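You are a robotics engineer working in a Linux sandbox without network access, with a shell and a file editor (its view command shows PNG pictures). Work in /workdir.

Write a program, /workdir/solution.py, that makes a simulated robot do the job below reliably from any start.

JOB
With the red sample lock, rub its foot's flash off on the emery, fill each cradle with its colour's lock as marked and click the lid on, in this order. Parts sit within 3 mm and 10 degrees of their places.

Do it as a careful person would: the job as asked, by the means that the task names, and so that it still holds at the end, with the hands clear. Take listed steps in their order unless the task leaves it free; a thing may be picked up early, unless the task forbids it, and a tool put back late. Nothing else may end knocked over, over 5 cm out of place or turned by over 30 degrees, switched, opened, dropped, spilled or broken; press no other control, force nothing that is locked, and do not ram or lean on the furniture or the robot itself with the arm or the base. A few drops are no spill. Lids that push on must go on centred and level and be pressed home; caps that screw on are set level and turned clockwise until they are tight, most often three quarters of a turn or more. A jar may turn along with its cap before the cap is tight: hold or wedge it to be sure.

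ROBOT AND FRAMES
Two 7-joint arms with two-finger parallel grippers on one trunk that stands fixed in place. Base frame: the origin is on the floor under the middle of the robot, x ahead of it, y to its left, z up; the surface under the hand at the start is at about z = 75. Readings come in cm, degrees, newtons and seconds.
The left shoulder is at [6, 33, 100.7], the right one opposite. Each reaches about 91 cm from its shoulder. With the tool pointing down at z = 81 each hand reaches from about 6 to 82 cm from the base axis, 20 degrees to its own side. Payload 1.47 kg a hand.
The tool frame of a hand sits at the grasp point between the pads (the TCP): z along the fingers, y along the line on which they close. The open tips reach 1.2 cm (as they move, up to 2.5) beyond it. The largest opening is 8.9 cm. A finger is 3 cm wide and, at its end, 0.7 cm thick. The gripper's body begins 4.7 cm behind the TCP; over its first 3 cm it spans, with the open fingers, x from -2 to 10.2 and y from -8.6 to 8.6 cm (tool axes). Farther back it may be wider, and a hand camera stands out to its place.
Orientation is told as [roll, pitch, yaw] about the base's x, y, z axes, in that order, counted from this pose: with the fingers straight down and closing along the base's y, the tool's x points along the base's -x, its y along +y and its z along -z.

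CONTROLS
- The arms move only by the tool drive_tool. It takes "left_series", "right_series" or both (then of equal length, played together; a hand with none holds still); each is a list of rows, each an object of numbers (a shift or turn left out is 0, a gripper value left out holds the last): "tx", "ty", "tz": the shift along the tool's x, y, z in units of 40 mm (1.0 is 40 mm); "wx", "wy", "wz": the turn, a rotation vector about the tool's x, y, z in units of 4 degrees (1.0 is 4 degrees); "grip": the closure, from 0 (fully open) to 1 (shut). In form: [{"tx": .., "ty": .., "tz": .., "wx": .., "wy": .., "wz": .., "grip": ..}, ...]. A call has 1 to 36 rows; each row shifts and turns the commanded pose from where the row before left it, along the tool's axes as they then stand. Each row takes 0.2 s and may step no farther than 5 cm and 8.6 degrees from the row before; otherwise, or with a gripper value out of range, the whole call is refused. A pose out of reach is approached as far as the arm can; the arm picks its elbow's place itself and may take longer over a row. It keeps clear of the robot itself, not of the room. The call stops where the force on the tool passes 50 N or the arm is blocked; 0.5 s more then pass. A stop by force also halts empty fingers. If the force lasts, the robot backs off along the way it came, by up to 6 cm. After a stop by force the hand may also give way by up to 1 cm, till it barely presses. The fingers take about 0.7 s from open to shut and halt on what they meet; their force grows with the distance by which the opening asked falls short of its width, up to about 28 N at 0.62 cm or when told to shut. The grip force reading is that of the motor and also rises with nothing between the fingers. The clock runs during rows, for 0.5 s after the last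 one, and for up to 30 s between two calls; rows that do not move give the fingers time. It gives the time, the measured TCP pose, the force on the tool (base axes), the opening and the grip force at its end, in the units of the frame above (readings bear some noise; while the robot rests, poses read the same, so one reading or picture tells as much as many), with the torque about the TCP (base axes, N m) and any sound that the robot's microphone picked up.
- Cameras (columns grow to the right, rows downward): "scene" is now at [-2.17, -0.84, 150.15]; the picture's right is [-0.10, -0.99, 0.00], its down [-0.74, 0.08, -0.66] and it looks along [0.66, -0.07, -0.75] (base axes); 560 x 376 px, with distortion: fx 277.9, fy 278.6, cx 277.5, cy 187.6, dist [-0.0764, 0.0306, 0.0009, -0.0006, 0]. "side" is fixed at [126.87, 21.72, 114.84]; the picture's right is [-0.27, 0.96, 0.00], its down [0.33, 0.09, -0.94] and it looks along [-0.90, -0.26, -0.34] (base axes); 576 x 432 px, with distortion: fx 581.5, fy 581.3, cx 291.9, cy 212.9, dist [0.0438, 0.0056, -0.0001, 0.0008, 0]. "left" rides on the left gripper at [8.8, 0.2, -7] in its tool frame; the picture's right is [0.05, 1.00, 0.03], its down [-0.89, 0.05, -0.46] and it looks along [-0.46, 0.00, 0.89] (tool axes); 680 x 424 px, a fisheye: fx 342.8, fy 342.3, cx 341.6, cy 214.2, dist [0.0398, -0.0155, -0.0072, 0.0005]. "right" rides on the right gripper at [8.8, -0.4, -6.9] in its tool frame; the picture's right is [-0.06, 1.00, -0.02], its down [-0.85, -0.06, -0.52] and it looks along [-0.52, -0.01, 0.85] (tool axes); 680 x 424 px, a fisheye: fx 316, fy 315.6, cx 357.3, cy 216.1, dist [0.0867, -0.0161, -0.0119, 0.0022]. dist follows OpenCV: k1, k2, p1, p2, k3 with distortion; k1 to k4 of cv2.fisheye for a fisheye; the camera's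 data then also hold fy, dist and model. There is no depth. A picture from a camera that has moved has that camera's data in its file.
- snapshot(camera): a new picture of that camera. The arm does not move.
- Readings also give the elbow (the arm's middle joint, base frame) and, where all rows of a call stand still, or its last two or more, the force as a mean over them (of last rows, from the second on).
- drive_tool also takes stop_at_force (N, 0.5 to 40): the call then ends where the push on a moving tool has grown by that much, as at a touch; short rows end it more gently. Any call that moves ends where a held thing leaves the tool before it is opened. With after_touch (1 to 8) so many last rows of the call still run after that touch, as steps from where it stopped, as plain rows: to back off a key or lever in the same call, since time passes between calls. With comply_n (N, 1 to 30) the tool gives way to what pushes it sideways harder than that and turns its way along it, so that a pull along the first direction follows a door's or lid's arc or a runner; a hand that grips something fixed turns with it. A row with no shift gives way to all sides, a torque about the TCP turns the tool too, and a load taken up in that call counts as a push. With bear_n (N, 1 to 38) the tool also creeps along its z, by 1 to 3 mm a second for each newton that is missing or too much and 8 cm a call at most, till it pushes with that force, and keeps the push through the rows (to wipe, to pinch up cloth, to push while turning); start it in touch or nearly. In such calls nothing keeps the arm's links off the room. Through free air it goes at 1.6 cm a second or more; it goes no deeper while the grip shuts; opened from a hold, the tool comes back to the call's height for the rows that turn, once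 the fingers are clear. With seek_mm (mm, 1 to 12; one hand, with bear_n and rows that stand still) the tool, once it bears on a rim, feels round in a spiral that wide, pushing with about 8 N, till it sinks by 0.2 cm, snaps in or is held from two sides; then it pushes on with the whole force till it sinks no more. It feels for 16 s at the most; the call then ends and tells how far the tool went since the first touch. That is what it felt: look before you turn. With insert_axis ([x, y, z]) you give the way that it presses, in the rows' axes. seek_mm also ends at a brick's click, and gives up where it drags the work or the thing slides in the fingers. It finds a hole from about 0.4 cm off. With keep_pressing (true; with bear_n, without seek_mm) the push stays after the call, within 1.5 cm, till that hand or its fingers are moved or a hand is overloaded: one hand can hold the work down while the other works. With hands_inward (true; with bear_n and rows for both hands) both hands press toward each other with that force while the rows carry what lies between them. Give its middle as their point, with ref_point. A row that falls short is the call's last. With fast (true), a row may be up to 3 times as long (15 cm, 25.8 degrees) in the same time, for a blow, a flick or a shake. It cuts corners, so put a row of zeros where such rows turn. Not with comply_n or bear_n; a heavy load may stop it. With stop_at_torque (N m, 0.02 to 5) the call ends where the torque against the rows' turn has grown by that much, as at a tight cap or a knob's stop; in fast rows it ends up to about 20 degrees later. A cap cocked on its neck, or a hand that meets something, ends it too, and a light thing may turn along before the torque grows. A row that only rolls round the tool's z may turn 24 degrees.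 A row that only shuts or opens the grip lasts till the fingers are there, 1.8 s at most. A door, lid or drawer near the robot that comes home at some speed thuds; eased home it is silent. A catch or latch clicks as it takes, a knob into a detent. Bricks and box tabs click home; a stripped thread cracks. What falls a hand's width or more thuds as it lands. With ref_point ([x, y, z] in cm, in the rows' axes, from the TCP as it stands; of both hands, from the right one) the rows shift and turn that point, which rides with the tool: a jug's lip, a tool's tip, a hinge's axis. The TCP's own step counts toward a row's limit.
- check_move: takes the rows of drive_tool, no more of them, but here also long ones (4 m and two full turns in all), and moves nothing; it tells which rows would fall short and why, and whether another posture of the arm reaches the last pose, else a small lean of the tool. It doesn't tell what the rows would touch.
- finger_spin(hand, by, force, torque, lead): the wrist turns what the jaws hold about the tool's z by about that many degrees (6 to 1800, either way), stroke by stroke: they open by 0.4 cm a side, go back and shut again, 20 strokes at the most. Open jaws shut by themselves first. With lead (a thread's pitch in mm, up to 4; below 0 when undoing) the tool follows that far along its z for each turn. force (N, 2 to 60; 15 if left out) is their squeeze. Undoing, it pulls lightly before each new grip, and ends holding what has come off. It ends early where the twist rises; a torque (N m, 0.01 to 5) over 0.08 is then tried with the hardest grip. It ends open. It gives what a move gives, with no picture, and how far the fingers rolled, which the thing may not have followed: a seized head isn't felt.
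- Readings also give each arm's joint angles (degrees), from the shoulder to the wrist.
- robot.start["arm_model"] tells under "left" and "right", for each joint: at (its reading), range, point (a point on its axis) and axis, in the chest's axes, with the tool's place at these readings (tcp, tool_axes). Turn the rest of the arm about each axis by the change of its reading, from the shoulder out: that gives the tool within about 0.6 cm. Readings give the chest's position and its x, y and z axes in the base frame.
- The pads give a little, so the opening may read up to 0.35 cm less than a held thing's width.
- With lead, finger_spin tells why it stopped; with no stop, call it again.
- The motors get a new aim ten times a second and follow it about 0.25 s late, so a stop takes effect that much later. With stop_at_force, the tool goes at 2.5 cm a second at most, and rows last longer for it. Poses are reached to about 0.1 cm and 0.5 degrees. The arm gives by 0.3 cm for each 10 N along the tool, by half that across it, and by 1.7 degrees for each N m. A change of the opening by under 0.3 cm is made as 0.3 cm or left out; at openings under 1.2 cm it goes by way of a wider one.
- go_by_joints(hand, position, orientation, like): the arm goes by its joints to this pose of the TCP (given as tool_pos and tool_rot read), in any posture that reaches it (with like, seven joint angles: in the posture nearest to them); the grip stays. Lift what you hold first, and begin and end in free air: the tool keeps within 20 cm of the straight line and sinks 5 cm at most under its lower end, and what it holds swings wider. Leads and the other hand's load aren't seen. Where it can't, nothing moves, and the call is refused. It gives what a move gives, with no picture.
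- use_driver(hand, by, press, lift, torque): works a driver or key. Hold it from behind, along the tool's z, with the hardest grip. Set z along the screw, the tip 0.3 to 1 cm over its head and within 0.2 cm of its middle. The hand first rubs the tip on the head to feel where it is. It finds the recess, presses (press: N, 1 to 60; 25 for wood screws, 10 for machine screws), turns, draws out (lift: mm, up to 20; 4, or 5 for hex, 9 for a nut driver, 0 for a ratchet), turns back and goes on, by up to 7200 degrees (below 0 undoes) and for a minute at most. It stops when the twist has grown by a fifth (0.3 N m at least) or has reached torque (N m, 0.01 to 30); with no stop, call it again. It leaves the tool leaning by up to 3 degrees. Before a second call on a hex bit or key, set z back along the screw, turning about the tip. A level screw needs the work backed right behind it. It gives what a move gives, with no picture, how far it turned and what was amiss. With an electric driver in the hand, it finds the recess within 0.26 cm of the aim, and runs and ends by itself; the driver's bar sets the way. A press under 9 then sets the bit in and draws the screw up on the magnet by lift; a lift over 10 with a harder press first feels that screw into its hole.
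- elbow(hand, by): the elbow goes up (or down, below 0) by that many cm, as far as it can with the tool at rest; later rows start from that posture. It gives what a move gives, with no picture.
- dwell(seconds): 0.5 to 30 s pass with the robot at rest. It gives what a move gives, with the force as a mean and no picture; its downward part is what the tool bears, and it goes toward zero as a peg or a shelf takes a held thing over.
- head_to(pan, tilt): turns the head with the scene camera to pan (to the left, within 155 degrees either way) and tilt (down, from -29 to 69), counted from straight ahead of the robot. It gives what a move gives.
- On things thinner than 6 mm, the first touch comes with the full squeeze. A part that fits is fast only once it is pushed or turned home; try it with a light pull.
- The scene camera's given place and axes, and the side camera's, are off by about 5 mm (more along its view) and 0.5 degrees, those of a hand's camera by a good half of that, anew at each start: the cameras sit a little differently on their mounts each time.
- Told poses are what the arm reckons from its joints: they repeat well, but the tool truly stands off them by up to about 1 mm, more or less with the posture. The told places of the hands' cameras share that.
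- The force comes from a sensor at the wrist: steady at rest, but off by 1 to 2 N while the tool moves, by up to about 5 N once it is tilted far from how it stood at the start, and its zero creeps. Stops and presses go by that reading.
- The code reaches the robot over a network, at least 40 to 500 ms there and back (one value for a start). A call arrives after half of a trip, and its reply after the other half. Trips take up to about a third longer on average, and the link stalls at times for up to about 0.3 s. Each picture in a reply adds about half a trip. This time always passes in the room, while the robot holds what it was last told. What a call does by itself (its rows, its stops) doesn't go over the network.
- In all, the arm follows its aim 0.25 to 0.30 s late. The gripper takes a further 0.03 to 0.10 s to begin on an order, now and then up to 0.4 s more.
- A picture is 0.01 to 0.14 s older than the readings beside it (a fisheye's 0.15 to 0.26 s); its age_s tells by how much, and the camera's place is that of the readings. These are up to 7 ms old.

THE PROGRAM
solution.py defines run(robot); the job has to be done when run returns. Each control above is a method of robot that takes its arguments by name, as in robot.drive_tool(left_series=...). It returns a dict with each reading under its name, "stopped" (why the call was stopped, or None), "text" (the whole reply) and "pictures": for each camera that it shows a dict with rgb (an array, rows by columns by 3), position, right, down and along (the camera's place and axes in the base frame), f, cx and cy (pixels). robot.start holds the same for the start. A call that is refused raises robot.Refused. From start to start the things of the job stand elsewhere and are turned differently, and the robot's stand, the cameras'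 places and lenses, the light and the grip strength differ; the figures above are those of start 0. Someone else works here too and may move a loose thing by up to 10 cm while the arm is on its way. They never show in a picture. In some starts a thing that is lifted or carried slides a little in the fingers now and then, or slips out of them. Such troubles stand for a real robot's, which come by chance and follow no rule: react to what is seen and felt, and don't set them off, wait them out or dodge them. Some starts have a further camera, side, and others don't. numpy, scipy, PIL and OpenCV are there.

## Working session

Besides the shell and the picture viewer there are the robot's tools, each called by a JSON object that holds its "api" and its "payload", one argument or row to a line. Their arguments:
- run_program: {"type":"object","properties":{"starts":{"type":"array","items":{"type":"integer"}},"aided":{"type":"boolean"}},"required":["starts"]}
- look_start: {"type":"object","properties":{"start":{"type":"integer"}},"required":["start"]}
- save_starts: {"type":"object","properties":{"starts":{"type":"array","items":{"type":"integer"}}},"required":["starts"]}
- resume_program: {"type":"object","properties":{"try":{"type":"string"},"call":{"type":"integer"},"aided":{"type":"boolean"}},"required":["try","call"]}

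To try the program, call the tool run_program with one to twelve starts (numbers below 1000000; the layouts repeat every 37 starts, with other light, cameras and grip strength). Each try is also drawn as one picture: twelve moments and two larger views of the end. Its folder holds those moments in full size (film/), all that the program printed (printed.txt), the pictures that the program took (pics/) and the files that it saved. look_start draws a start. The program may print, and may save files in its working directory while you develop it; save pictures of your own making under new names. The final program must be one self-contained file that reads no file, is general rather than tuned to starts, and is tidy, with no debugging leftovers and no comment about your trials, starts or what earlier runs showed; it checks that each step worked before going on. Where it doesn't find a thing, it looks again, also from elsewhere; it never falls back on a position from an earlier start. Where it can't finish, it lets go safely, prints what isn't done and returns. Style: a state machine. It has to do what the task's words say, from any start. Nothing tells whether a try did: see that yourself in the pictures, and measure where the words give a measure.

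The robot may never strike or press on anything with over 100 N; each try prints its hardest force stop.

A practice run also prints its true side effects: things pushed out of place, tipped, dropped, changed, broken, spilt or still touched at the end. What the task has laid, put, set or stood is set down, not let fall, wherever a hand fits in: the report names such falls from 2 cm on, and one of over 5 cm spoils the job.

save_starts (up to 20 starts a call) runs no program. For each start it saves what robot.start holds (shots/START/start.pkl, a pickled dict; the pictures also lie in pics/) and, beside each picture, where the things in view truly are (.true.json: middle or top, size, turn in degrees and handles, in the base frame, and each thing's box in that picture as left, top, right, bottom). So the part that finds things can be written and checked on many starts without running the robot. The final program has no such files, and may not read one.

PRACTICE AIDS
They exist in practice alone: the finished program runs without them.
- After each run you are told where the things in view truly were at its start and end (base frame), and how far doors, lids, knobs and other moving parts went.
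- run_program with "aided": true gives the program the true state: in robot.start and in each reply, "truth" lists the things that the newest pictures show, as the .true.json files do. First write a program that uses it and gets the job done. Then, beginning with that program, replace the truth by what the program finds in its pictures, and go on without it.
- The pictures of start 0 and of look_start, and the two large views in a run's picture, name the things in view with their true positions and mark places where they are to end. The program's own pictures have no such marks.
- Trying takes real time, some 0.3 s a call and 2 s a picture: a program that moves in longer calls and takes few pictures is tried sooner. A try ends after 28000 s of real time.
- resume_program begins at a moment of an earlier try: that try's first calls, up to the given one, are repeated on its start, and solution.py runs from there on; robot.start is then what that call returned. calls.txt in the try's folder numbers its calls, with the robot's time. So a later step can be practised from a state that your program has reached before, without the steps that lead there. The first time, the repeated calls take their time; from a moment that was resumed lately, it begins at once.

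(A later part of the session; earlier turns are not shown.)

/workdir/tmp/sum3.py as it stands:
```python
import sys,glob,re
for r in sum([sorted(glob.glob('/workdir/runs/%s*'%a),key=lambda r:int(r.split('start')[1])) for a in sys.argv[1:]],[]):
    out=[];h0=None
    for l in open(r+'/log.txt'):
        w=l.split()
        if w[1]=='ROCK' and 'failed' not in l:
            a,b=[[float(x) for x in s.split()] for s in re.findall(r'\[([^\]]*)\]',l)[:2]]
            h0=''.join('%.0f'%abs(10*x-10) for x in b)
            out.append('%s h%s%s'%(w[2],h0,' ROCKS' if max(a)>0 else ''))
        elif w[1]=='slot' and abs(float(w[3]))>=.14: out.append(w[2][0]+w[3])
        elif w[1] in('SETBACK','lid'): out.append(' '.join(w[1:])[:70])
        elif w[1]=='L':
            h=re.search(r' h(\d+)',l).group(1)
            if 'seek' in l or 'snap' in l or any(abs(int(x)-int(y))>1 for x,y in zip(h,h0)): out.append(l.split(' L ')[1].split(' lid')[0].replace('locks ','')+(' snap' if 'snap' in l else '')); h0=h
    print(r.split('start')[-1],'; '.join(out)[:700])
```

{"api": "run_program", "payload": {
  "starts": [48,85,60,97,74,75,76,77,78,79,80,81],
  "aided": true
}}

```text
start 48: the program ran to its end; ended at 568 s after 340 calls; force stops 0; side effects: none; picture: runs/044_start48/film.png
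truly, at the start (base frame, cm): sample lock middle [71.9, 24.0, 74.6], turned -58.0 degrees; sample lock middle [65.8, 9.9, 74.6], turned -88.0 degrees; sample lock middle [59.6, 1.8, 74.6], turned 155.0 degrees; sample lock middle [73.2, 18.6, 74.6], turned -121.0 degrees; sample lock middle [68.9, 13.5, 74.6], turned -27.0 degrees; case lid middle [55.5, -10.8, 75.4], turned -30.0 degrees; yellow lock button middle [59.1, 0.8, 74.6], slid to -0.0 (shut 0.0, open 0.4); mug middle [57.0, -34.4, 78.7], turned -145.0 degrees; lid middle [64.2, -42.3, 95.0], turned 99.0 degrees; green lock button middle [66.9, 9.9, 74.6], slid to -0.0 (shut 0.0, open 0.4); water bottle middle [64.2, -42.3, 84.7], turned 99.0 degrees; sample plinth middle [73.4, 4.5, 75.0], turned -123.0 degrees; bowl middle [73.1, -32.0, 76.2], turned 39.0 degrees; cord lock button middle [79.5, -9.8, 74.6], slid to -0.0 (shut 0.0, open 0.4); orange lock button middle [69.4, 14.5, 74.6], slid to -0.0 (shut 0.0, open 0.4); cord lock middle [80.7, -9.8, 74.6], turned 1.0 degrees
truly, at the end (base frame, cm): sample lock middle [74.4, 3.7, 76.0], turned 57.0 degrees; sample lock middle [77.4, 8.4, 76.0], turned 56.0 degrees; sample lock middle [75.9, 6.1, 76.0], turned 56.0 degrees; sample lock middle [72.8, 1.4, 76.0], turned 57.0 degrees; sample lock middle [71.3, -0.9, 76.0], turned 56.0 degrees; case lid middle [73.6, 4.2, 75.7], turned 57.0 degrees; lid middle [64.2, -42.3, 95.0], turned 99.0 degrees; mug middle [57.0, -34.4, 78.7], turned -145.0 degrees; water bottle middle [64.2, -42.3, 84.7], turned 99.0 degrees
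truly, parts that move: yellow lock button slides from 0 (shut) to 4 (open) mm: -0 at the start, -0 to -0 on the way, -0 at the end; green lock button slides from 0 (shut) to 4 (open) mm: -0 at the start, -0 to -0 on the way, -0 at the end; cord lock button slides from 0 (shut) to 4 (open) mm: -0 at the start, -0 to -0 on the way, -0 at the end; orange lock button slides from 0 (shut) to 4 (open) mm: -0 at the start, -0 to -0 on the way, -0 at the end; purple lock button slides from 0 (shut) to 4 (open) mm: -0 at the start, -0 to -0 on the way, -0 at the end; red lock button slides from 0 (shut) to 4 (open) mm: -0 at the start, -0 to -0 on the way, -0 at the end

start 85: the program ran to its end; ended at 761 s after 352 calls; force stops 0; side effects: none; picture: runs/044_start85/film.png
truly, at the start (base frame, cm): sample lock middle [71.9, 24.0, 74.6], turned -58.0 degrees; sample lock middle [65.8, 9.9, 74.6], turned -88.0 degrees; sample lock middle [59.6, 1.8, 74.6], turned 155.0 degrees; sample lock middle [73.2, 18.6, 74.6], turned -121.0 degrees; sample lock middle [68.9, 13.5, 74.6], turned -27.0 degrees; case lid middle [55.5, -10.8, 75.4], turned -30.0 degrees; yellow lock button middle [59.1, 0.7, 74.6], slid to -0.0 (shut 0.0, open 0.4); mug middle [57.0, -34.4, 78.7], turned -145.0 degrees; lid middle [64.2, -42.4, 95.0], turned 99.0 degrees; green lock button middle [66.9, 9.9, 74.6], slid to -0.0 (shut 0.0, open 0.4); sample plinth middle [73.4, 4.4, 75.0], turned -123.0 degrees; water bottle middle [64.2, -42.4, 84.7], turned 99.0 degrees; orange lock button middle [69.4, 14.5, 74.6], slid to -0.0 (shut 0.0, open 0.4); cord lock button middle [79.5, -9.9, 74.6], slid to -0.0 (shut 0.0, open 0.4); bowl middle [73.0, -32.0, 76.2], turned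 39.0 degrees
truly, at the end (base frame, cm): sample lock middle [74.2, 4.0, 76.0], turned 57.0 degrees; sample lock middle [77.3, 8.7, 76.0], turned 57.0 degrees; sample lock middle [75.8, 6.3, 76.0], turned 57.0 degrees; sample lock middle [72.8, 1.6, 76.0], turned 57.0 degrees; sample lock middle [71.3, -0.8, 76.0], turned 57.0 degrees; case lid middle [73.5, 4.4, 75.7], turned 57.0 degrees; lid middle [64.2, -42.4, 95.0], turned 99.0 degrees; mug middle [57.0, -34.4, 78.7], turned -145.0 degrees; water bottle middle [64.2, -42.4, 84.7], turned 99.0 degrees
truly, parts that move: yellow lock button slides from 0 (shut) to 4 (open) mm: -0 at the start, -0 to -0 on the way, -0 at the end; green lock button slides from 0 (shut) to 4 (open) mm: -0 at the start, -0 to -0 on the way, -0 at the end; orange lock button slides from 0 (shut) to 4 (open) mm: -0 at the start, -0 to -0 on the way, -0 at the end; cord lock button slides from 0 (shut) to 4 (open) mm: -0 at the start, -0 to -0 on the way, -0 at the end; purple lock button slides from 0 (shut) to 4 (open) mm: -0 at the start, -0 to -0 on the way, -0 at the end; red lock button slides from 0 (shut) to 4 (open) mm: -0 at the start, -0 to -0 on the way, -0 at the end

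start 60: the program ran to its end; ended at 661 s after 347 calls; force stops 0; side effects: none; picture: runs/044_start60/film.png
truly, at the start (base frame, cm): sample lock middle [72.5, 23.4, 74.8], turned -46.0 degrees; sample lock middle [57.4, -3.0, 74.8], turned -92.0 degrees; sample lock middle [59.6, 12.5, 74.8], turned 160.0 degrees; sample lock middle [74.2, 15.4, 74.8], turned -132.0 degrees; sample lock middle [64.1, 9.8, 74.8], turned -16.0 degrees; case lid middle [55.2, -15.0, 75.6], turned -71.0 degrees; mug middle [50.1, -32.6, 78.9], turned -175.0 degrees; green lock button middle [58.5, -3.0, 74.8], slid to -0.0 (shut 0.0, open 0.4); lid middle [61.7, -44.6, 95.2], turned 67.0 degrees; yellow lock button middle [59.2, 11.5, 74.8], slid to -0.0 (shut 0.0, open 0.4); bowl middle [65.8, -33.8, 76.6], turned 18.0 degrees; orange lock button middle [64.4, 10.9, 74.8], slid to -0.0 (shut 0.0, open 0.4); water bottle middle [61.7, -44.6, 84.9], turned 67.0 degrees; sample plinth middle [72.2, 3.5, 75.2], turned -109.0 degrees
truly, at the end (base frame, cm): sample lock middle [73.5, 3.2, 76.2], turned 70.0 degrees; sample lock middle [75.4, 8.3, 76.2], turned 70.0 degrees; sample lock middle [74.5, 5.9, 76.2], turned 70.0 degrees; sample lock middle [72.7, 0.7, 76.2], turned 70.0 degrees; sample lock middle [71.7, -2.1, 76.2], turned 70.0 degrees; case lid middle [72.6, 3.5, 75.9], turned 70.0 degrees; lid middle [61.7, -44.6, 95.2], turned 67.0 degrees; mug middle [50.1, -32.6, 78.9], turned -175.0 degrees; water bottle middle [61.7, -44.6, 84.9], turned 67.0 degrees
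truly, parts that move: green lock button slides from 0 (shut) to 4 (open) mm: -0 at the start, -0 to -0 on the way, -0 at the end; yellow lock button slides from 0 (shut) to 4 (open) mm: -0 at the start, -0 to -0 on the way, -0 at the end; orange lock button slides from 0 (shut) to 4 (open) mm: -0 at the start, -0 to -0 on the way, -0 at the end; purple lock button slides from 0 (shut) to 4 (open) mm: -0 at the start, -0 to -0 on the way, -0 at the end; cord lock button slides from 0 (shut) to 4 (open) mm: -0 at the start, -0 to -0 on the way, -0 at the end; red lock button slides from 0 (shut) to 4 (open) mm: -0 at the start, -0 to -0 on the way, -0 at the end

start 97: the program ran to its end; ended at 587 s after 361 calls; force stops 0; side effects: none; picture: runs/044_start97/film.png
truly, at the start (base frame, cm): sample lock middle [72.5, 23.4, 74.8], turned -46.0 degrees; sample lock middle [57.4, -3.0, 74.8], turned -92.0 degrees; sample lock middle [59.6, 12.5, 74.8], turned 160.0 degrees; sample lock middle [74.2, 15.4, 74.8], turned -132.0 degrees; sample lock middle [64.1, 9.8, 74.8], turned -16.0 degrees; case lid middle [55.2, -15.0, 75.6], turned -71.0 degrees; yellow lock button middle [59.2, 11.5, 74.8], slid to -0.0 (shut 0.0, open 0.4); orange lock button middle [64.4, 10.9, 74.8], slid to -0.0 (shut 0.0, open 0.4); red lock button middle [73.3, 24.2, 74.8], slid to -0.0 (shut 0.0, open 0.4); mug middle [50.1, -32.6, 78.9], turned -175.0 degrees; purple lock button middle [75.0, 14.6, 74.8], slid to -0.0 (shut 0.0, open 0.4); green lock button middle [58.5, -3.0, 74.8], slid to -0.0 (shut 0.0, open 0.4); lid middle [61.7, -44.6, 95.2], turned 67.0 degrees; sample plinth middle [72.2, 3.5, 75.2], turned -109.0 degrees
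truly, at the end (base frame, cm): sample lock middle [73.1, 2.8, 76.2], turned 71.0 degrees; sample lock middle [75.0, 8.0, 76.2], turned 71.0 degrees; sample lock middle [74.1, 5.4, 76.2], turned 71.0 degrees; sample lock middle [72.2, 0.2, 76.2], turned 71.0 degrees; sample lock middle [71.2, -2.5, 76.2], turned 71.0 degrees; case lid middle [72.2, 3.0, 75.9], turned 71.0 degrees; lid middle [61.7, -44.6, 95.2], turned 67.0 degrees; mug middle [50.1, -32.6, 78.9], turned -175.0 degrees; water bottle middle [61.7, -44.6, 84.9], turned 67.0 degrees
truly, parts that move: yellow lock button slides from 0 (shut) to 4 (open) mm: -0 at the start, -0 to -0 on the way, -0 at the end; orange lock button slides from 0 (shut) to 4 (open) mm: -0 at the start, -0 to -0 on the way, -0 at the end; red lock button slides from 0 (shut) to 4 (open) mm: -0 at the start, -0 to -0 on the way, -0 at the end; purple lock button slides from 0 (shut) to 4 (open) mm: -0 at the start, -0 to -0 on the way, -0 at the end; green lock button slides from 0 (shut) to 4 (open) mm: -0 at the start, -0 to -0 on the way, -0 at the end; cord lock button slides from 0 (shut) to 4 (open) mm: -0 at the start, -0 to -0 on the way, -0 at the end

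start 74: the program ran to its end; ended at 846 s after 425 calls; force stops 0; side effects: none; picture: runs/044_start74/film.png
truly, at the start (base frame, cm): sample lock middle [72.7, 15.4, 75.5], turned -62.0 degrees; sample lock middle [63.9, -7.4, 75.5], turned -120.0 degrees; sample lock middle [67.3, 3.6, 75.5], turned -180.0 degrees; sample lock middle [70.9, 7.5, 75.5], turned -125.0 degrees; sample lock middle [61.3, 1.8, 75.5], turned -38.0 degrees; case lid middle [53.4, -16.0, 76.3], turned -88.0 degrees; green lock button middle [64.9, -8.0, 75.5], slid to -0.0 (shut 0.0, open 0.4); mug middle [55.4, -37.9, 79.7], turned -157.0 degrees; orange lock button middle [62.0, 2.7, 75.5], slid to -0.0 (shut 0.0, open 0.4); lid middle [64.7, -48.6, 96.0], turned 83.0 degrees; yellow lock button middle [67.3, 2.4, 75.5], slid to -0.0 (shut 0.0, open 0.4); red lock button middle [73.7, 15.9, 75.5], slid to -0.0 (shut 0.0, open 0.4); purple lock button middle [71.8, 6.9, 75.5], slid to -0.0 (shut 0.0, open 0.4)
truly, at the end (base frame, cm): sample lock middle [76.9, -3.1, 76.9], turned 55.0 degrees; sample lock middle [80.0, 1.5, 76.9], turned 55.0 degrees; sample lock middle [78.5, -0.7, 76.9], turned 55.0 degrees; sample lock middle [75.3, -5.3, 76.9], turned 55.0 degrees; sample lock middle [73.7, -7.6, 76.9], turned 55.0 degrees; case lid middle [76.1, -2.5, 76.6], turned 55.0 degrees; lid middle [64.7, -48.6, 96.0], turned 83.0 degrees; mug middle [55.4, -37.9, 79.7], turned -157.0 degrees; water bottle middle [64.7, -48.6, 85.6], turned 83.0 degrees
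truly, parts that move: green lock button slides from 0 (shut) to 4 (open) mm: -0 at the start, -0 to -0 on the way, -0 at the end; orange lock button slides from 0 (shut) to 4 (open) mm: -0 at the start, -0 to -0 on the way, -0 at the end; yellow lock button slides from 0 (shut) to 4 (open) mm: -0 at the start, -0 to -0 on the way, -0 at the end; red lock button slides from 0 (shut) to 4 (open) mm: -0 at the start, -0 to -0 on the way, -0 at the end; purple lock button slides from 0 (shut) to 4 (open) mm: -0 at the start, -0 to -0 on the way, -0 at the end; cord lock button slides from 0 (shut) to 4 (open) mm: -0 at the start, -0 to -0 on the way, -0 at the end

start 75: the program ran to its end; ended at 644 s after 337 calls; force stops 0; side effects: none; picture: runs/044_start75/film.png
truly, at the start (base frame, cm): sample lock middle [42.9, 54.8, 74.8], turned -38.0 degrees; sample lock middle [41.2, 43.3, 74.8], turned -103.0 degrees; sample lock middle [38.6, 25.3, 74.8], turned -125.0 degrees; sample lock middle [42.9, 38.2, 74.8], turned -122.0 degrees; sample lock middle [43.0, 28.0, 74.8], turned -26.0 degrees; case lid middle [38.3, 14.0, 75.6], turned -57.0 degrees; green lock button middle [42.4, 43.1, 74.8], slid to -0.0 (shut 0.0, open 0.4); red lock button middle [43.6, 55.7, 74.8], slid to -0.0 (shut 0.0, open 0.4); purple lock button middle [43.9, 37.6, 74.8], slid to -0.0 (shut 0.0, open 0.4); sample plinth middle [49.9, 39.5, 75.2], turned -81.0 degrees; emery pad middle [52.0, 57.2, 74.9], turned -91.0 degrees; lid middle [73.3, -3.1, 95.2], turned 103.0 degrees; springless cord lock middle [61.2, 46.4, 74.8], turned 64.0 degrees; orange lock button middle [43.5, 29.0, 74.8], slid to -0.0 (shut 0.0, open 0.4); mug middle [61.7, 0.8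, 79.1], turned -171.0 degrees; yellow lock button middle [39.5, 24.7, 74.8], slid to -0.0 (shut 0.0, open 0.4)
truly, at the end (base frame, cm): sample lock middle [51.0, 39.6, 76.2], turned 99.0 degrees; sample lock middle [50.1, 45.1, 76.2], turned 99.0 degrees; sample lock middle [50.5, 42.4, 76.2], turned 95.0 degrees; sample lock middle [51.5, 36.9, 76.2], turned 99.0 degrees; sample lock middle [51.8, 34.0, 76.2], turned 99.0 degrees; case lid middle [50.0, 39.5, 75.9], turned 99.0 degrees; green lock button middle [48.9, 44.9, 76.2], slid to -0.0 (shut 0.0, open 0.4); yellow lock button middle [49.3, 42.3, 76.2], slid to -0.0 (shut 0.0, open 0.4); red lock button middle [49.8, 39.4, 76.2], slid to -0.0 (shut 0.0, open 0.4); purple lock button middle [50.3, 36.7, 76.2], slid to -0.0 (shut 0.0, open 0.4); sample plinth middle [50.0, 39.5, 75.2], turned -81.0 degrees; orange lock button middle [50.7, 33.8, 76.2], slid to -0.0 (shut 0.0, open 0.4); emery pad middle [52.0, 57.2, 74.9], turned -91.0 degrees; springless cord lock middle [61.2, 46.4, 74.8], turned 64.0 degrees
truly, parts that move: green lock button slides from 0 (shut) to 4 (open) mm: -0 at the start, -0 to -0 on the way, -0 at the end; red lock button slides from 0 (shut) to 4 (open) mm: -0 at the start, -0 to -0 on the way, -0 at the end; purple lock button slides from 0 (shut) to 4 (open) mm: -0 at the start, -0 to -0 on the way, -0 at the end; orange lock button slides from 0 (shut) to 4 (open) mm: -0 at the start, -0 to -0 on the way, -0 at the end; yellow lock button slides from 0 (shut) to 4 (open) mm: -0 at the start, -0 to -0 on the way, -0 at the end; cord lock button slides from 0 (shut) to 4 (open) mm: -0 at the start, -0 to -0 on the way, -0 at the end

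start 76: the program ran to its end; ended at 689 s after 397 calls; force stops 0; side effects: none; picture: runs/044_start76/film.png
truly, at the start (base frame, cm): sample lock middle [67.7, 13.3, 76.4], turned -82.0 degrees; sample lock middle [65.3, 1.2, 76.4], turned -104.0 degrees; sample lock middle [55.1, -4.9, 76.4], turned 147.0 degrees; sample lock middle [73.7, 9.4, 76.4], turned -127.0 degrees; sample lock middle [69.1, 8.6, 76.4], turned -53.0 degrees; case lid middle [59.0, -22.1, 77.2], turned 104.0 degrees; yellow lock button middle [54.5, -5.9, 76.4], slid to -0.0 (shut 0.0, open 0.4); mug middle [48.5, -40.0, 80.6], turned 175.0 degrees; green lock button middle [66.4, 0.9, 76.4], slid to -0.0 (shut 0.0, open 0.4); sample plinth middle [73.5, -3.5, 76.8], turned -162.0 degrees; red lock button middle [68.8, 13.5, 76.4], slid to -0.0 (shut 0.0, open 0.4); lid middle [58.9, -50.8, 96.9], turned 50.0 degrees; orange lock button middle [70.0, 9.3, 76.4], slid to -0.0 (shut 0.0, open 0.4); bowl middle [68.1, -38.0, 78.1], turned 46.0 degrees; cord lock button middle [77.9, -18.0, 76.4], slid to -0.0 (shut 0.0, open 0.4); cord lock middle [79.0, -18.1, 76.4], turned -5.0 degrees
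truly, at the end (base frame, cm): sample lock middle [73.7, -4.5, 77.8], turned 17.0 degrees; sample lock middle [79.0, -2.9, 77.8], turned 17.0 degrees; sample lock middle [76.6, -3.6, 77.8], turned 17.0 degrees; sample lock middle [71.0, -5.3, 77.8], turned 17.0 degrees; sample lock middle [68.4, -6.1, 77.8], turned 17.0 degrees; case lid middle [73.5, -3.5, 77.5], turned -163.0 degrees; lid middle [58.9, -50.8, 96.9], turned 50.0 degrees; mug middle [48.5, -40.0, 80.6], turned 175.0 degrees; water bottle middle [58.9, -50.8, 86.5], turned 50.0 degrees
truly, parts that move: yellow lock button slides from 0 (shut) to 4 (open) mm: -0 at the start, -0 to -0 on the way, -0 at the end; green lock button slides from 0 (shut) to 4 (open) mm: -0 at the start, -0 to -0 on the way, -0 at the end; red lock button slides from 0 (shut) to 4 (open) mm: -0 at the start, -0 to -0 on the way, -0 at the end; orange lock button slides from 0 (shut) to 4 (open) mm: -0 at the start, -0 to -0 on the way, -0 at the end; cord lock button slides from 0 (shut) to 4 (open) mm: -0 at the start, -0 to -0 on the way, -0 at the end; purple lock button slides from 0 (shut) to 4 (open) mm: -0 at the start, -0 to -0 on the way, -0 at the end

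start 77: the program ran to its end; ended at 613 s after 330 calls; force stops 0; side effects: none; picture: runs/044_start77/film.png
truly, at the start (base frame, cm): sample lock middle [68.2, 13.1, 75.4], turned -61.0 degrees; sample lock middle [58.0, -1.5, 75.4], turned -149.0 degrees; sample lock middle [50.9, 2.6, 75.4], turned -178.0 degrees; sample lock middle [52.8, 5.6, 75.4], turned 177.0 degrees; sample lock middle [56.2, 9.3, 75.4], turned -50.0 degrees; case lid middle [44.1, -15.0, 76.2], turned -16.0 degrees; yellow lock button middle [50.9, 1.5, 75.4], slid to -0.0 (shut 0.0, open 0.4); green lock button middle [58.6, -2.5, 75.4], slid to -0.0 (shut 0.0, open 0.4); purple lock button middle [52.8, 4.5, 75.4], slid to -0.0 (shut 0.0, open 0.4); sample plinth middle [65.9, -1.4, 75.8], turned -110.0 degrees; orange lock button middle [57.1, 10.0, 75.4], slid to -0.0 (shut 0.0, open 0.4); mug middle [49.2, -39.2, 79.5], turned 152.0 degrees; cord lock button middle [73.3, -15.0, 75.4], slid to -0.0 (shut 0.0, open 0.4); cord lock middle [74.5, -14.9, 75.4], turned 1.0 degrees; bowl middle [64.8, -37.0, 77.0], turned 21.0 degrees; blocked cord lock middle [77.1, -12.7, 75.4], turned 110.0 degrees
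truly, at the end (base frame, cm): sample lock middle [67.3, -1.7, 76.9], turned 70.0 degrees; sample lock middle [69.1, 3.6, 76.9], turned 70.0 degrees; sample lock middle [68.2, 0.9, 76.9], turned 69.0 degrees; sample lock middle [66.3, -4.3, 76.9], turned 71.0 degrees; sample lock middle [65.2, -6.9, 76.9], turned 71.0 degrees; case lid middle [66.3, -1.4, 76.6], turned 70.0 degrees; lid middle [59.5, -48.4, 95.9], turned 70.0 degrees; mug middle [49.2, -39.2, 79.5], turned 152.0 degrees; water bottle middle [59.5, -48.4, 85.5], turned 70.0 degrees
truly, parts that move: yellow lock button slides from 0 (shut) to 4 (open) mm: -0 at the start, -0 to -0 on the way, -0 at the end; green lock button slides from 0 (shut) to 4 (open) mm: -0 at the start, -0 to -0 on the way, -0 at the end; purple lock button slides from 0 (shut) to 4 (open) mm: -0 at the start, -0 to -0 on the way, -0 at the end; orange lock button slides from 0 (shut) to 4 (open) mm: -0 at the start, -0 to -0 on the way, -0 at the end; cord lock button slides from 0 (shut) to 4 (open) mm: -0 at the start, -0 to -0 on the way, -0 at the end; red lock button slides from 0 (shut) to 4 (open) mm: -0 at the start, -0 to -0 on the way, -0 at the end

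start 78: the program ran to its end; ended at 574 s after 298 calls; force stops 0; side effects: none; picture: runs/044_start78/film.png
truly, at the start (base frame, cm): sample lock middle [54.3, 45.6, 76.4], turned -55.0 degrees; sample lock middle [43.7, 29.5, 76.4], turned -79.0 degrees; sample lock middle [46.1, 18.5, 76.4], turned -160.0 degrees; sample lock middle [48.8, 47.2, 76.4], turned -139.0 degrees; sample lock middle [44.3, 36.6, 76.4], turned -24.0 degrees; case lid middle [52.7, 9.4, 77.2], turned 102.0 degrees; emery pad middle [50.7, 55.6, 76.5], turned -127.0 degrees; purple lock button middle [49.5, 46.4, 76.4], slid to -0.0 (shut 0.0, open 0.4); yellow lock button middle [46.4, 17.4, 76.4], slid to -0.0 (shut 0.0, open 0.4); orange lock button middle [44.7, 37.7, 76.4], slid to -0.0 (shut 0.0, open 0.4); red lock button middle [55.2, 46.2, 76.4], slid to -0.0 (shut 0.0, open 0.4); green lock button middle [44.8, 29.7, 76.4], slid to -0.0 (shut 0.0, open 0.4); sample plinth middle [55.5, 34.3, 76.8], turned -42.0 degrees; mug middle [64.9, -8.8, 80.5], turned -139.0 degrees; lid middle [77.8, -9.5, 96.8], turned 91.0 degrees
truly, at the end (base frame, cm): sample lock middle [56.2, 35.1, 77.8], turned 138.0 degrees; sample lock middle [51.9, 38.8, 77.8], turned 138.0 degrees; sample lock middle [54.1, 36.9, 77.8], turned 138.0 degrees; sample lock middle [58.2, 33.2, 77.8], turned 138.0 degrees; sample lock middle [60.4, 31.3, 77.8], turned 138.0 degrees; case lid middle [55.5, 34.3, 77.5], turned -42.0 degrees; green lock button middle [51.1, 37.9, 77.8], slid to -0.0 (shut 0.0, open 0.4); emery pad middle [50.7, 55.6, 76.5], turned -127.0 degrees; yellow lock button middle [53.4, 36.1, 77.8], slid to -0.0 (shut 0.0, open 0.4); red lock button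 middle [55.4, 34.2, 77.8], slid to -0.0 (shut 0.0, open 0.4); sample plinth middle [55.5, 34.3, 76.8], turned -42.0 degrees; purple lock button middle [57.5, 32.3, 77.8], slid to -0.0 (shut 0.0, open 0.4); orange lock button middle [59.6, 30.4, 77.8], slid to -0.0 (shut 0.0, open 0.4)
truly, parts that move: purple lock button slides from 0 (shut) to 4 (open) mm: -0 at the start, -0 to -0 on the way, -0 at the end; yellow lock button slides from 0 (shut) to 4 (open) mm: -0 at the start, -0 to -0 on the way, -0 at the end; orange lock button slides from 0 (shut) to 4 (open) mm: -0 at the start, -0 to -0 on the way, -0 at the end; red lock button slides from 0 (shut) to 4 (open) mm: -0 at the start, -0 to -0 on the way, -0 at the end; green lock button slides from 0 (shut) to 4 (open) mm: -0 at the start, -0 to -0 on the way, -0 at the end; cord lock button slides from 0 (shut) to 4 (open) mm: -0 at the start, -0 to -0 on the way, -0 at the end

start 79: the program ran to its end; ended at 704 s after 307 calls; force stops 0; side effects: none; picture: runs/044_start79/film.png
truly, at the start (base frame, cm): sample lock middle [34.5, 53.5, 75.3], turned -42.0 degrees; sample lock middle [34.5, 38.2, 75.3], turned -73.0 degrees; sample lock middle [42.6, 25.3, 75.3], turned -154.0 degrees; sample lock middle [40.0, 47.0, 75.3], turned -122.0 degrees; sample lock middle [36.6, 48.1, 75.3], turned -26.0 degrees; case lid middle [46.6, 14.9, 76.1], turned -56.0 degrees; orange lock button middle [37.1, 49.1, 75.3], slid to -0.0 (shut 0.0, open 0.4); red lock button middle [35.3, 54.4, 75.3], slid to -0.0 (shut 0.0, open 0.4); purple lock button middle [40.9, 46.4, 75.3], slid to -0.0 (shut 0.0, open 0.4); emery pad middle [46.3, 54.7, 75.4], turned -97.0 degrees;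 green lock button middle [35.6, 38.5, 75.3], slid to -0.0 (shut 0.0, open 0.4); sample plinth middle [46.9, 40.1, 75.7], turned -94.0 degrees; springless cord lock middle [59.8, 47.0, 75.3], turned 64.0 degrees; cord lock button middle [60.3, 48.1, 75.3], slid to -0.0 (shut 0.0, open 0.4); lid middle [69.6, -2.2, 95.7], turned 97.0 degrees; cord lock button middle [61.6, 43.5, 75.3], slid to -0.0 (shut 0.0, open 0.4)
truly, at the end (base frame, cm): sample lock middle [47.9, 40.2, 76.7], turned 86.0 degrees; sample lock middle [48.3, 45.7, 76.7], turned 85.0 degrees; sample lock middle [48.2, 42.8, 76.7], turned 86.0 degrees; sample lock middle [47.6, 37.2, 76.7], turned 85.0 degrees; sample lock middle [47.5, 34.5, 76.7], turned 86.0 degrees; case lid middle [47.0, 40.1, 76.4], turned 86.0 degrees; yellow lock button middle [47.0, 42.9, 76.7], slid to -0.0 (shut 0.0, open 0.4); green lock button middle [47.2, 45.8, 76.7], slid to -0.0 (shut 0.0, open 0.4); red lock button middle [46.7, 40.3, 76.7], slid to -0.0 (shut 0.0, open 0.4); purple lock button middle [46.5, 37.3, 76.7], slid to -0.0 (shut 0.0, open 0.4); orange lock button middle [46.3, 34.6, 76.7], slid to -0.0 (shut 0.0, open 0.4); sample plinth middle [47.0, 40.1, 75.7], turned -94.0 degrees; emery pad middle [46.3, 54.7, 75.4], turned -97.0 degrees; springless cord lock middle [59.8, 47.0, 75.3], turned 64.0 degrees; cord lock button middle [60.3, 48.1, 75.3], slid to -0.0 (shut 0.0, open 0.4); cord lock button middle [61.6, 43.5, 75.3], slid to -0.0 (shut 0.0, open 0.4)
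truly, parts that move: orange lock button slides from 0 (shut) to 4 (open) mm: -0 at the start, -0 to -0 on the way, -0 at the end; red lock button slides from 0 (shut) to 4 (open) mm: -0 at the start, -0 to -0 on the way, -0 at the end; purple lock button slides from 0 (shut) to 4 (open) mm: -0 at the start, -0 to -0 on the way, -0 at the end; green lock button slides from 0 (shut) to 4 (open) mm: -0 at the start, -0 to -0 on the way, -0 at the end; cord lock button slides from 0 (shut) to 4 (open) mm: -0 at the start, -0 to -0 on the way, -0 at the end; yellow lock button slides from 0 (shut) to 4 (open) mm: -0 at the start, -0 to -0 on the way, -0 at the end

start 80: the program ran to its end; ended at 555 s after 313 calls; force stops 0; side effects: none; picture: runs/044_start80/film.png
truly, at the start (base frame, cm): sample lock middle [38.0, 37.8, 74.9], turned -43.0 degrees; sample lock middle [43.6, 24.7, 74.9], turned -56.0 degrees; sample lock middle [35.6, 18.7, 74.9], turned -161.0 degrees; sample lock middle [38.5, 30.3, 74.9], turned -121.0 degrees; sample lock middle [54.9, 18.0, 74.9], turned 39.0 degrees; case lid middle [52.6, 5.6, 75.7], turned 49.0 degrees; mug middle [59.7, -12.3, 79.3], turned -130.0 degrees; orange lock button middle [54.1, 18.9, 74.9], slid to -0.0 (shut 0.0, open 0.4); yellow lock button middle [36.0, 17.6, 74.9], slid to -0.0 (shut 0.0, open 0.4); lid middle [73.3, -11.9, 95.4], turned 104.0 degrees; green lock button middle [44.6, 25.3, 74.9], slid to -0.0 (shut 0.0, open 0.4); bowl middle [70.7, 2.4, 76.8], turned 56.0 degrees; water bottle middle [73.3, -11.9, 85.0], turned 104.0 degrees; red lock button middle [38.8, 38.6, 74.9], slid to -0.0 (shut 0.0, open 0.4); purple lock button middle [39.5, 29.7, 74.9],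 slid to -0.0 (shut 0.0, open 0.4); emery pad middle [54.3, 51.9, 75.1], turned -102.0 degrees
truly, at the end (base frame, cm): sample lock middle [54.4, 31.5, 76.4], turned 110.0 degrees; sample lock middle [52.6, 36.8, 76.4], turned 110.0 degrees; sample lock middle [53.6, 34.1, 76.4], turned 110.0 degrees; sample lock middle [55.5, 29.0, 76.3], turned 112.0 degrees; sample lock middle [56.4, 26.3, 76.4], turned 109.0 degrees; case lid middle [53.6, 31.2, 76.1], turned -70.0 degrees; green lock button middle [51.5, 36.4, 76.4], slid to -0.0 (shut 0.0, open 0.4); yellow lock button middle [52.5, 33.7, 76.4], slid to -0.0 (shut 0.0, open 0.4); emery pad middle [54.3, 51.9, 75.1], turned -102.0 degrees; red lock button middle [53.3, 31.2, 76.4], slid to -0.0 (shut 0.0, open 0.4); sample plinth middle [53.6, 31.2, 75.3], turned -70.0 degrees; purple lock button middle [54.4, 28.5, 76.3], slid to -0.0 (shut 0.0, open 0.4); orange lock button middle [55.4, 25.9, 76.4], slid to -0.0 (shut 0.0, open 0.4)
truly, parts that move: orange lock button slides from 0 (shut) to 4 (open) mm: -0 at the start, -0 to -0 on the way, -0 at the end; yellow lock button slides from 0 (shut) to 4 (open) mm: -0 at the start, -0 to -0 on the way, -0 at the end; green lock button slides from 0 (shut) to 4 (open) mm: -0 at the start, -0 to -0 on the way, -0 at the end; red lock button slides from 0 (shut) to 4 (open) mm: -0 at the start, -0 to -0 on the way, -0 at the end; purple lock button slides from 0 (shut) to 4 (open) mm: -0 at the start, -0 to -0 on the way, -0 at the end; cord lock button slides from 0 (shut) to 4 (open) mm: -0 at the start, -0 to -0 on the way, -0 at the end

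start 81: the program ran to its end; ended at 588 s after 328 calls; force stops 0; side effects: none; picture: runs/044_start81/film.png
truly, at the start (base frame, cm): sample lock middle [41.1, 55.3, 76.0], turned -2.0 degrees; sample lock middle [41.6, 29.7, 76.0], turned -57.0 degrees; sample lock middle [49.3, 25.0, 76.0], turned -155.0 degrees; sample lock middle [40.1, 50.9, 76.0], turned -117.0 degrees; sample lock middle [36.2, 33.7, 76.0], turned -14.0 degrees; case lid middle [44.4, 10.8, 76.8], turned -63.0 degrees; purple lock button middle [41.1, 50.4, 76.0], slid to -0.0 (shut 0.0, open 0.4); red lock button middle [41.2, 56.4, 76.0], slid to -0.0 (shut 0.0, open 0.4); sample plinth middle [49.2, 38.4, 76.4], turned -134.0 degrees; emery pad middle [51.3, 55.8, 76.1], turned -133.0 degrees; orange lock button middle [36.5, 34.8, 76.0], slid to -0.0 (shut 0.0, open 0.4); mug middle [63.5, -0.8, 79.9], turned -72.0 degrees; green lock button middle [42.5, 30.4, 76.0], slid to -0.0 (shut 0.0, open 0.4); springless cord lock middle [62.2, 45.5, 76.0], turned 66.0 degrees; lid middle [77.0, -4.4, 96.4], turned 126.0 degrees; cord lock button middle [64.1, 42.0, 76.0], slid to -0.0 (shut 0.0, open 0.4)
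truly, at the end (base frame, cm): sample lock middle [49.7, 37.8, 77.4], turned 46.0 degrees; sample lock middle [53.5, 41.9, 77.4], turned 46.0 degrees; sample lock middle [51.7, 40.0, 77.4], turned 46.0 degrees; sample lock middle [47.8, 35.9, 77.4], turned 46.0 degrees; sample lock middle [45.8, 34.0, 77.4], turned 46.0 degrees; case lid middle [49.1, 38.5, 77.1], turned -134.0 degrees; orange lock button middle [45.0, 34.8, 77.4], slid to -0.0 (shut 0.0, open 0.4); purple lock button middle [47.0, 36.7, 77.4], slid to -0.0 (shut 0.0, open 0.4); red lock button middle [48.9, 38.6, 77.4], slid to -0.0 (shut 0.0, open 0.4); yellow lock button middle [50.9, 40.8, 77.4], slid to -0.0 (shut 0.0, open 0.4); sample plinth middle [49.1, 38.5, 76.4], turned -134.0 degrees; green lock button middle [52.7, 42.7, 77.4], slid to -0.0 (shut 0.0, open 0.4); emery pad middle [51.3, 55.8, 76.1], turned -133.0 degrees
truly, parts that move: purple lock button slides from 0 (shut) to 4 (open) mm: -0 at the start, -0 to -0 on the way, -0 at the end; red lock button slides from 0 (shut) to 4 (open) mm: -0 at the start, -0 to -0 on the way, -0 at the end; orange lock button slides from 0 (shut) to 4 (open) mm: -0 at the start, -0 to -0 on the way, -0 at the end; green lock button slides from 0 (shut) to 4 (open) mm: -0 at the start, -0 to -0 on the way, -0 at the end; cord lock button slides from 0 (shut) to 4 (open) mm: -0 at the start, -0 to -0 on the way, -0 at the end; yellow lock button slides from 0 (shut) to 4 (open) mm: -0 at the start, -0 to -0 on the way, -0 at the end
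cover: the left hand fell short: stopped in row 14 (left hand): the held thing left the tool; the commanded pose is now the measured one
```

```bash
cd /workdir; python3 tmp/sum3.py 044
```

```text
48 filled@233 h01004; o0.28; steady@284 h01100; lid 0.44; [bear4 seek3] h22242 [0.16 1.13]; [bear24 comp2] h22242 [0.08 1.20] snap; end@335 h22242
60 filled@239 h22222 ROCKS; y0.14; steady@291 h01000; lid 0.49; [bear4 seek3] h44414 [-0.09 1.22]; [bear24 comp2] h44405 [-0.10 1.26] snap; end@342 h44404
74 filled@314 h13111 ROCKS; g-0.26; g-0.28; steady@372 h10111; lid 0.67; [bear4 seek3] h43444 [-0.15 1.10]; [bear24 comp2] h44444 [-0.23 1.14] snap; end@420 h43444
75 filled@235 h12400; y0.22; steady@290 h01200; lid 0.03; [bear24 comp2] h11311 [0.06 0.94] snap; end@332 h00200
76 filled@293 h13301; y-0.24; g0.26; steady@351 h10111; lid 0.42; [bear4 seek3] h00440 [0.12 1.00]; [bear24 comp2] h11441 [0.04 1.02] snap; end@392 h11441
77 filled@240 h11121; steady@283 h11111; lid 0.39; [bear4 seek3] h12112 [-0.10 1.23]; [bear16 comp2] h13113 [-0.09 1.25] snap; end@325 h12112
78 filled@192 h14311 ROCKS; g0.38; g0.46; steady@251 h15111; lid 0.06; [bear24 comp2] h15111 [0.01 1.00] snap; end@293 h15111
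79 filled@212 h50100; r0.14; steady@262 h41000; lid 0.11; [bear16 comp2] h41111 [-0.00 0.97] snap; end@302 h40000
80 filled@225 h11131; steady@269 h11111; lid 0.06; [bear16 comp2] h11111 [-0.03 1.00] snap; end@308 h11111
81 filled@199 h01213 ROCKS; steady@242 h01200; SETBACK cover the left hand fell short: stopped in row 14 (left hand):; steady@280 h01200; lid 0.46; [bear4 seek3] h50422 [0.08 0.68]; [bear24 comp2] h51412 [0.05 0.71] snap; end@323 h50422
85 filled@251 h01011; steady@294 h01000; lid 0.11; [bear16 comp2] h11110 [-0.04 0.97] snap; end@347 h11110
97 filled@254 h20111; y0.16; steady@307 h01100; lid 0.54; [bear4 seek3] h12116 [0.25 1.06]; [bear24 comp2] h12115 [0.22 1.09] snap; end@356 h12016
```

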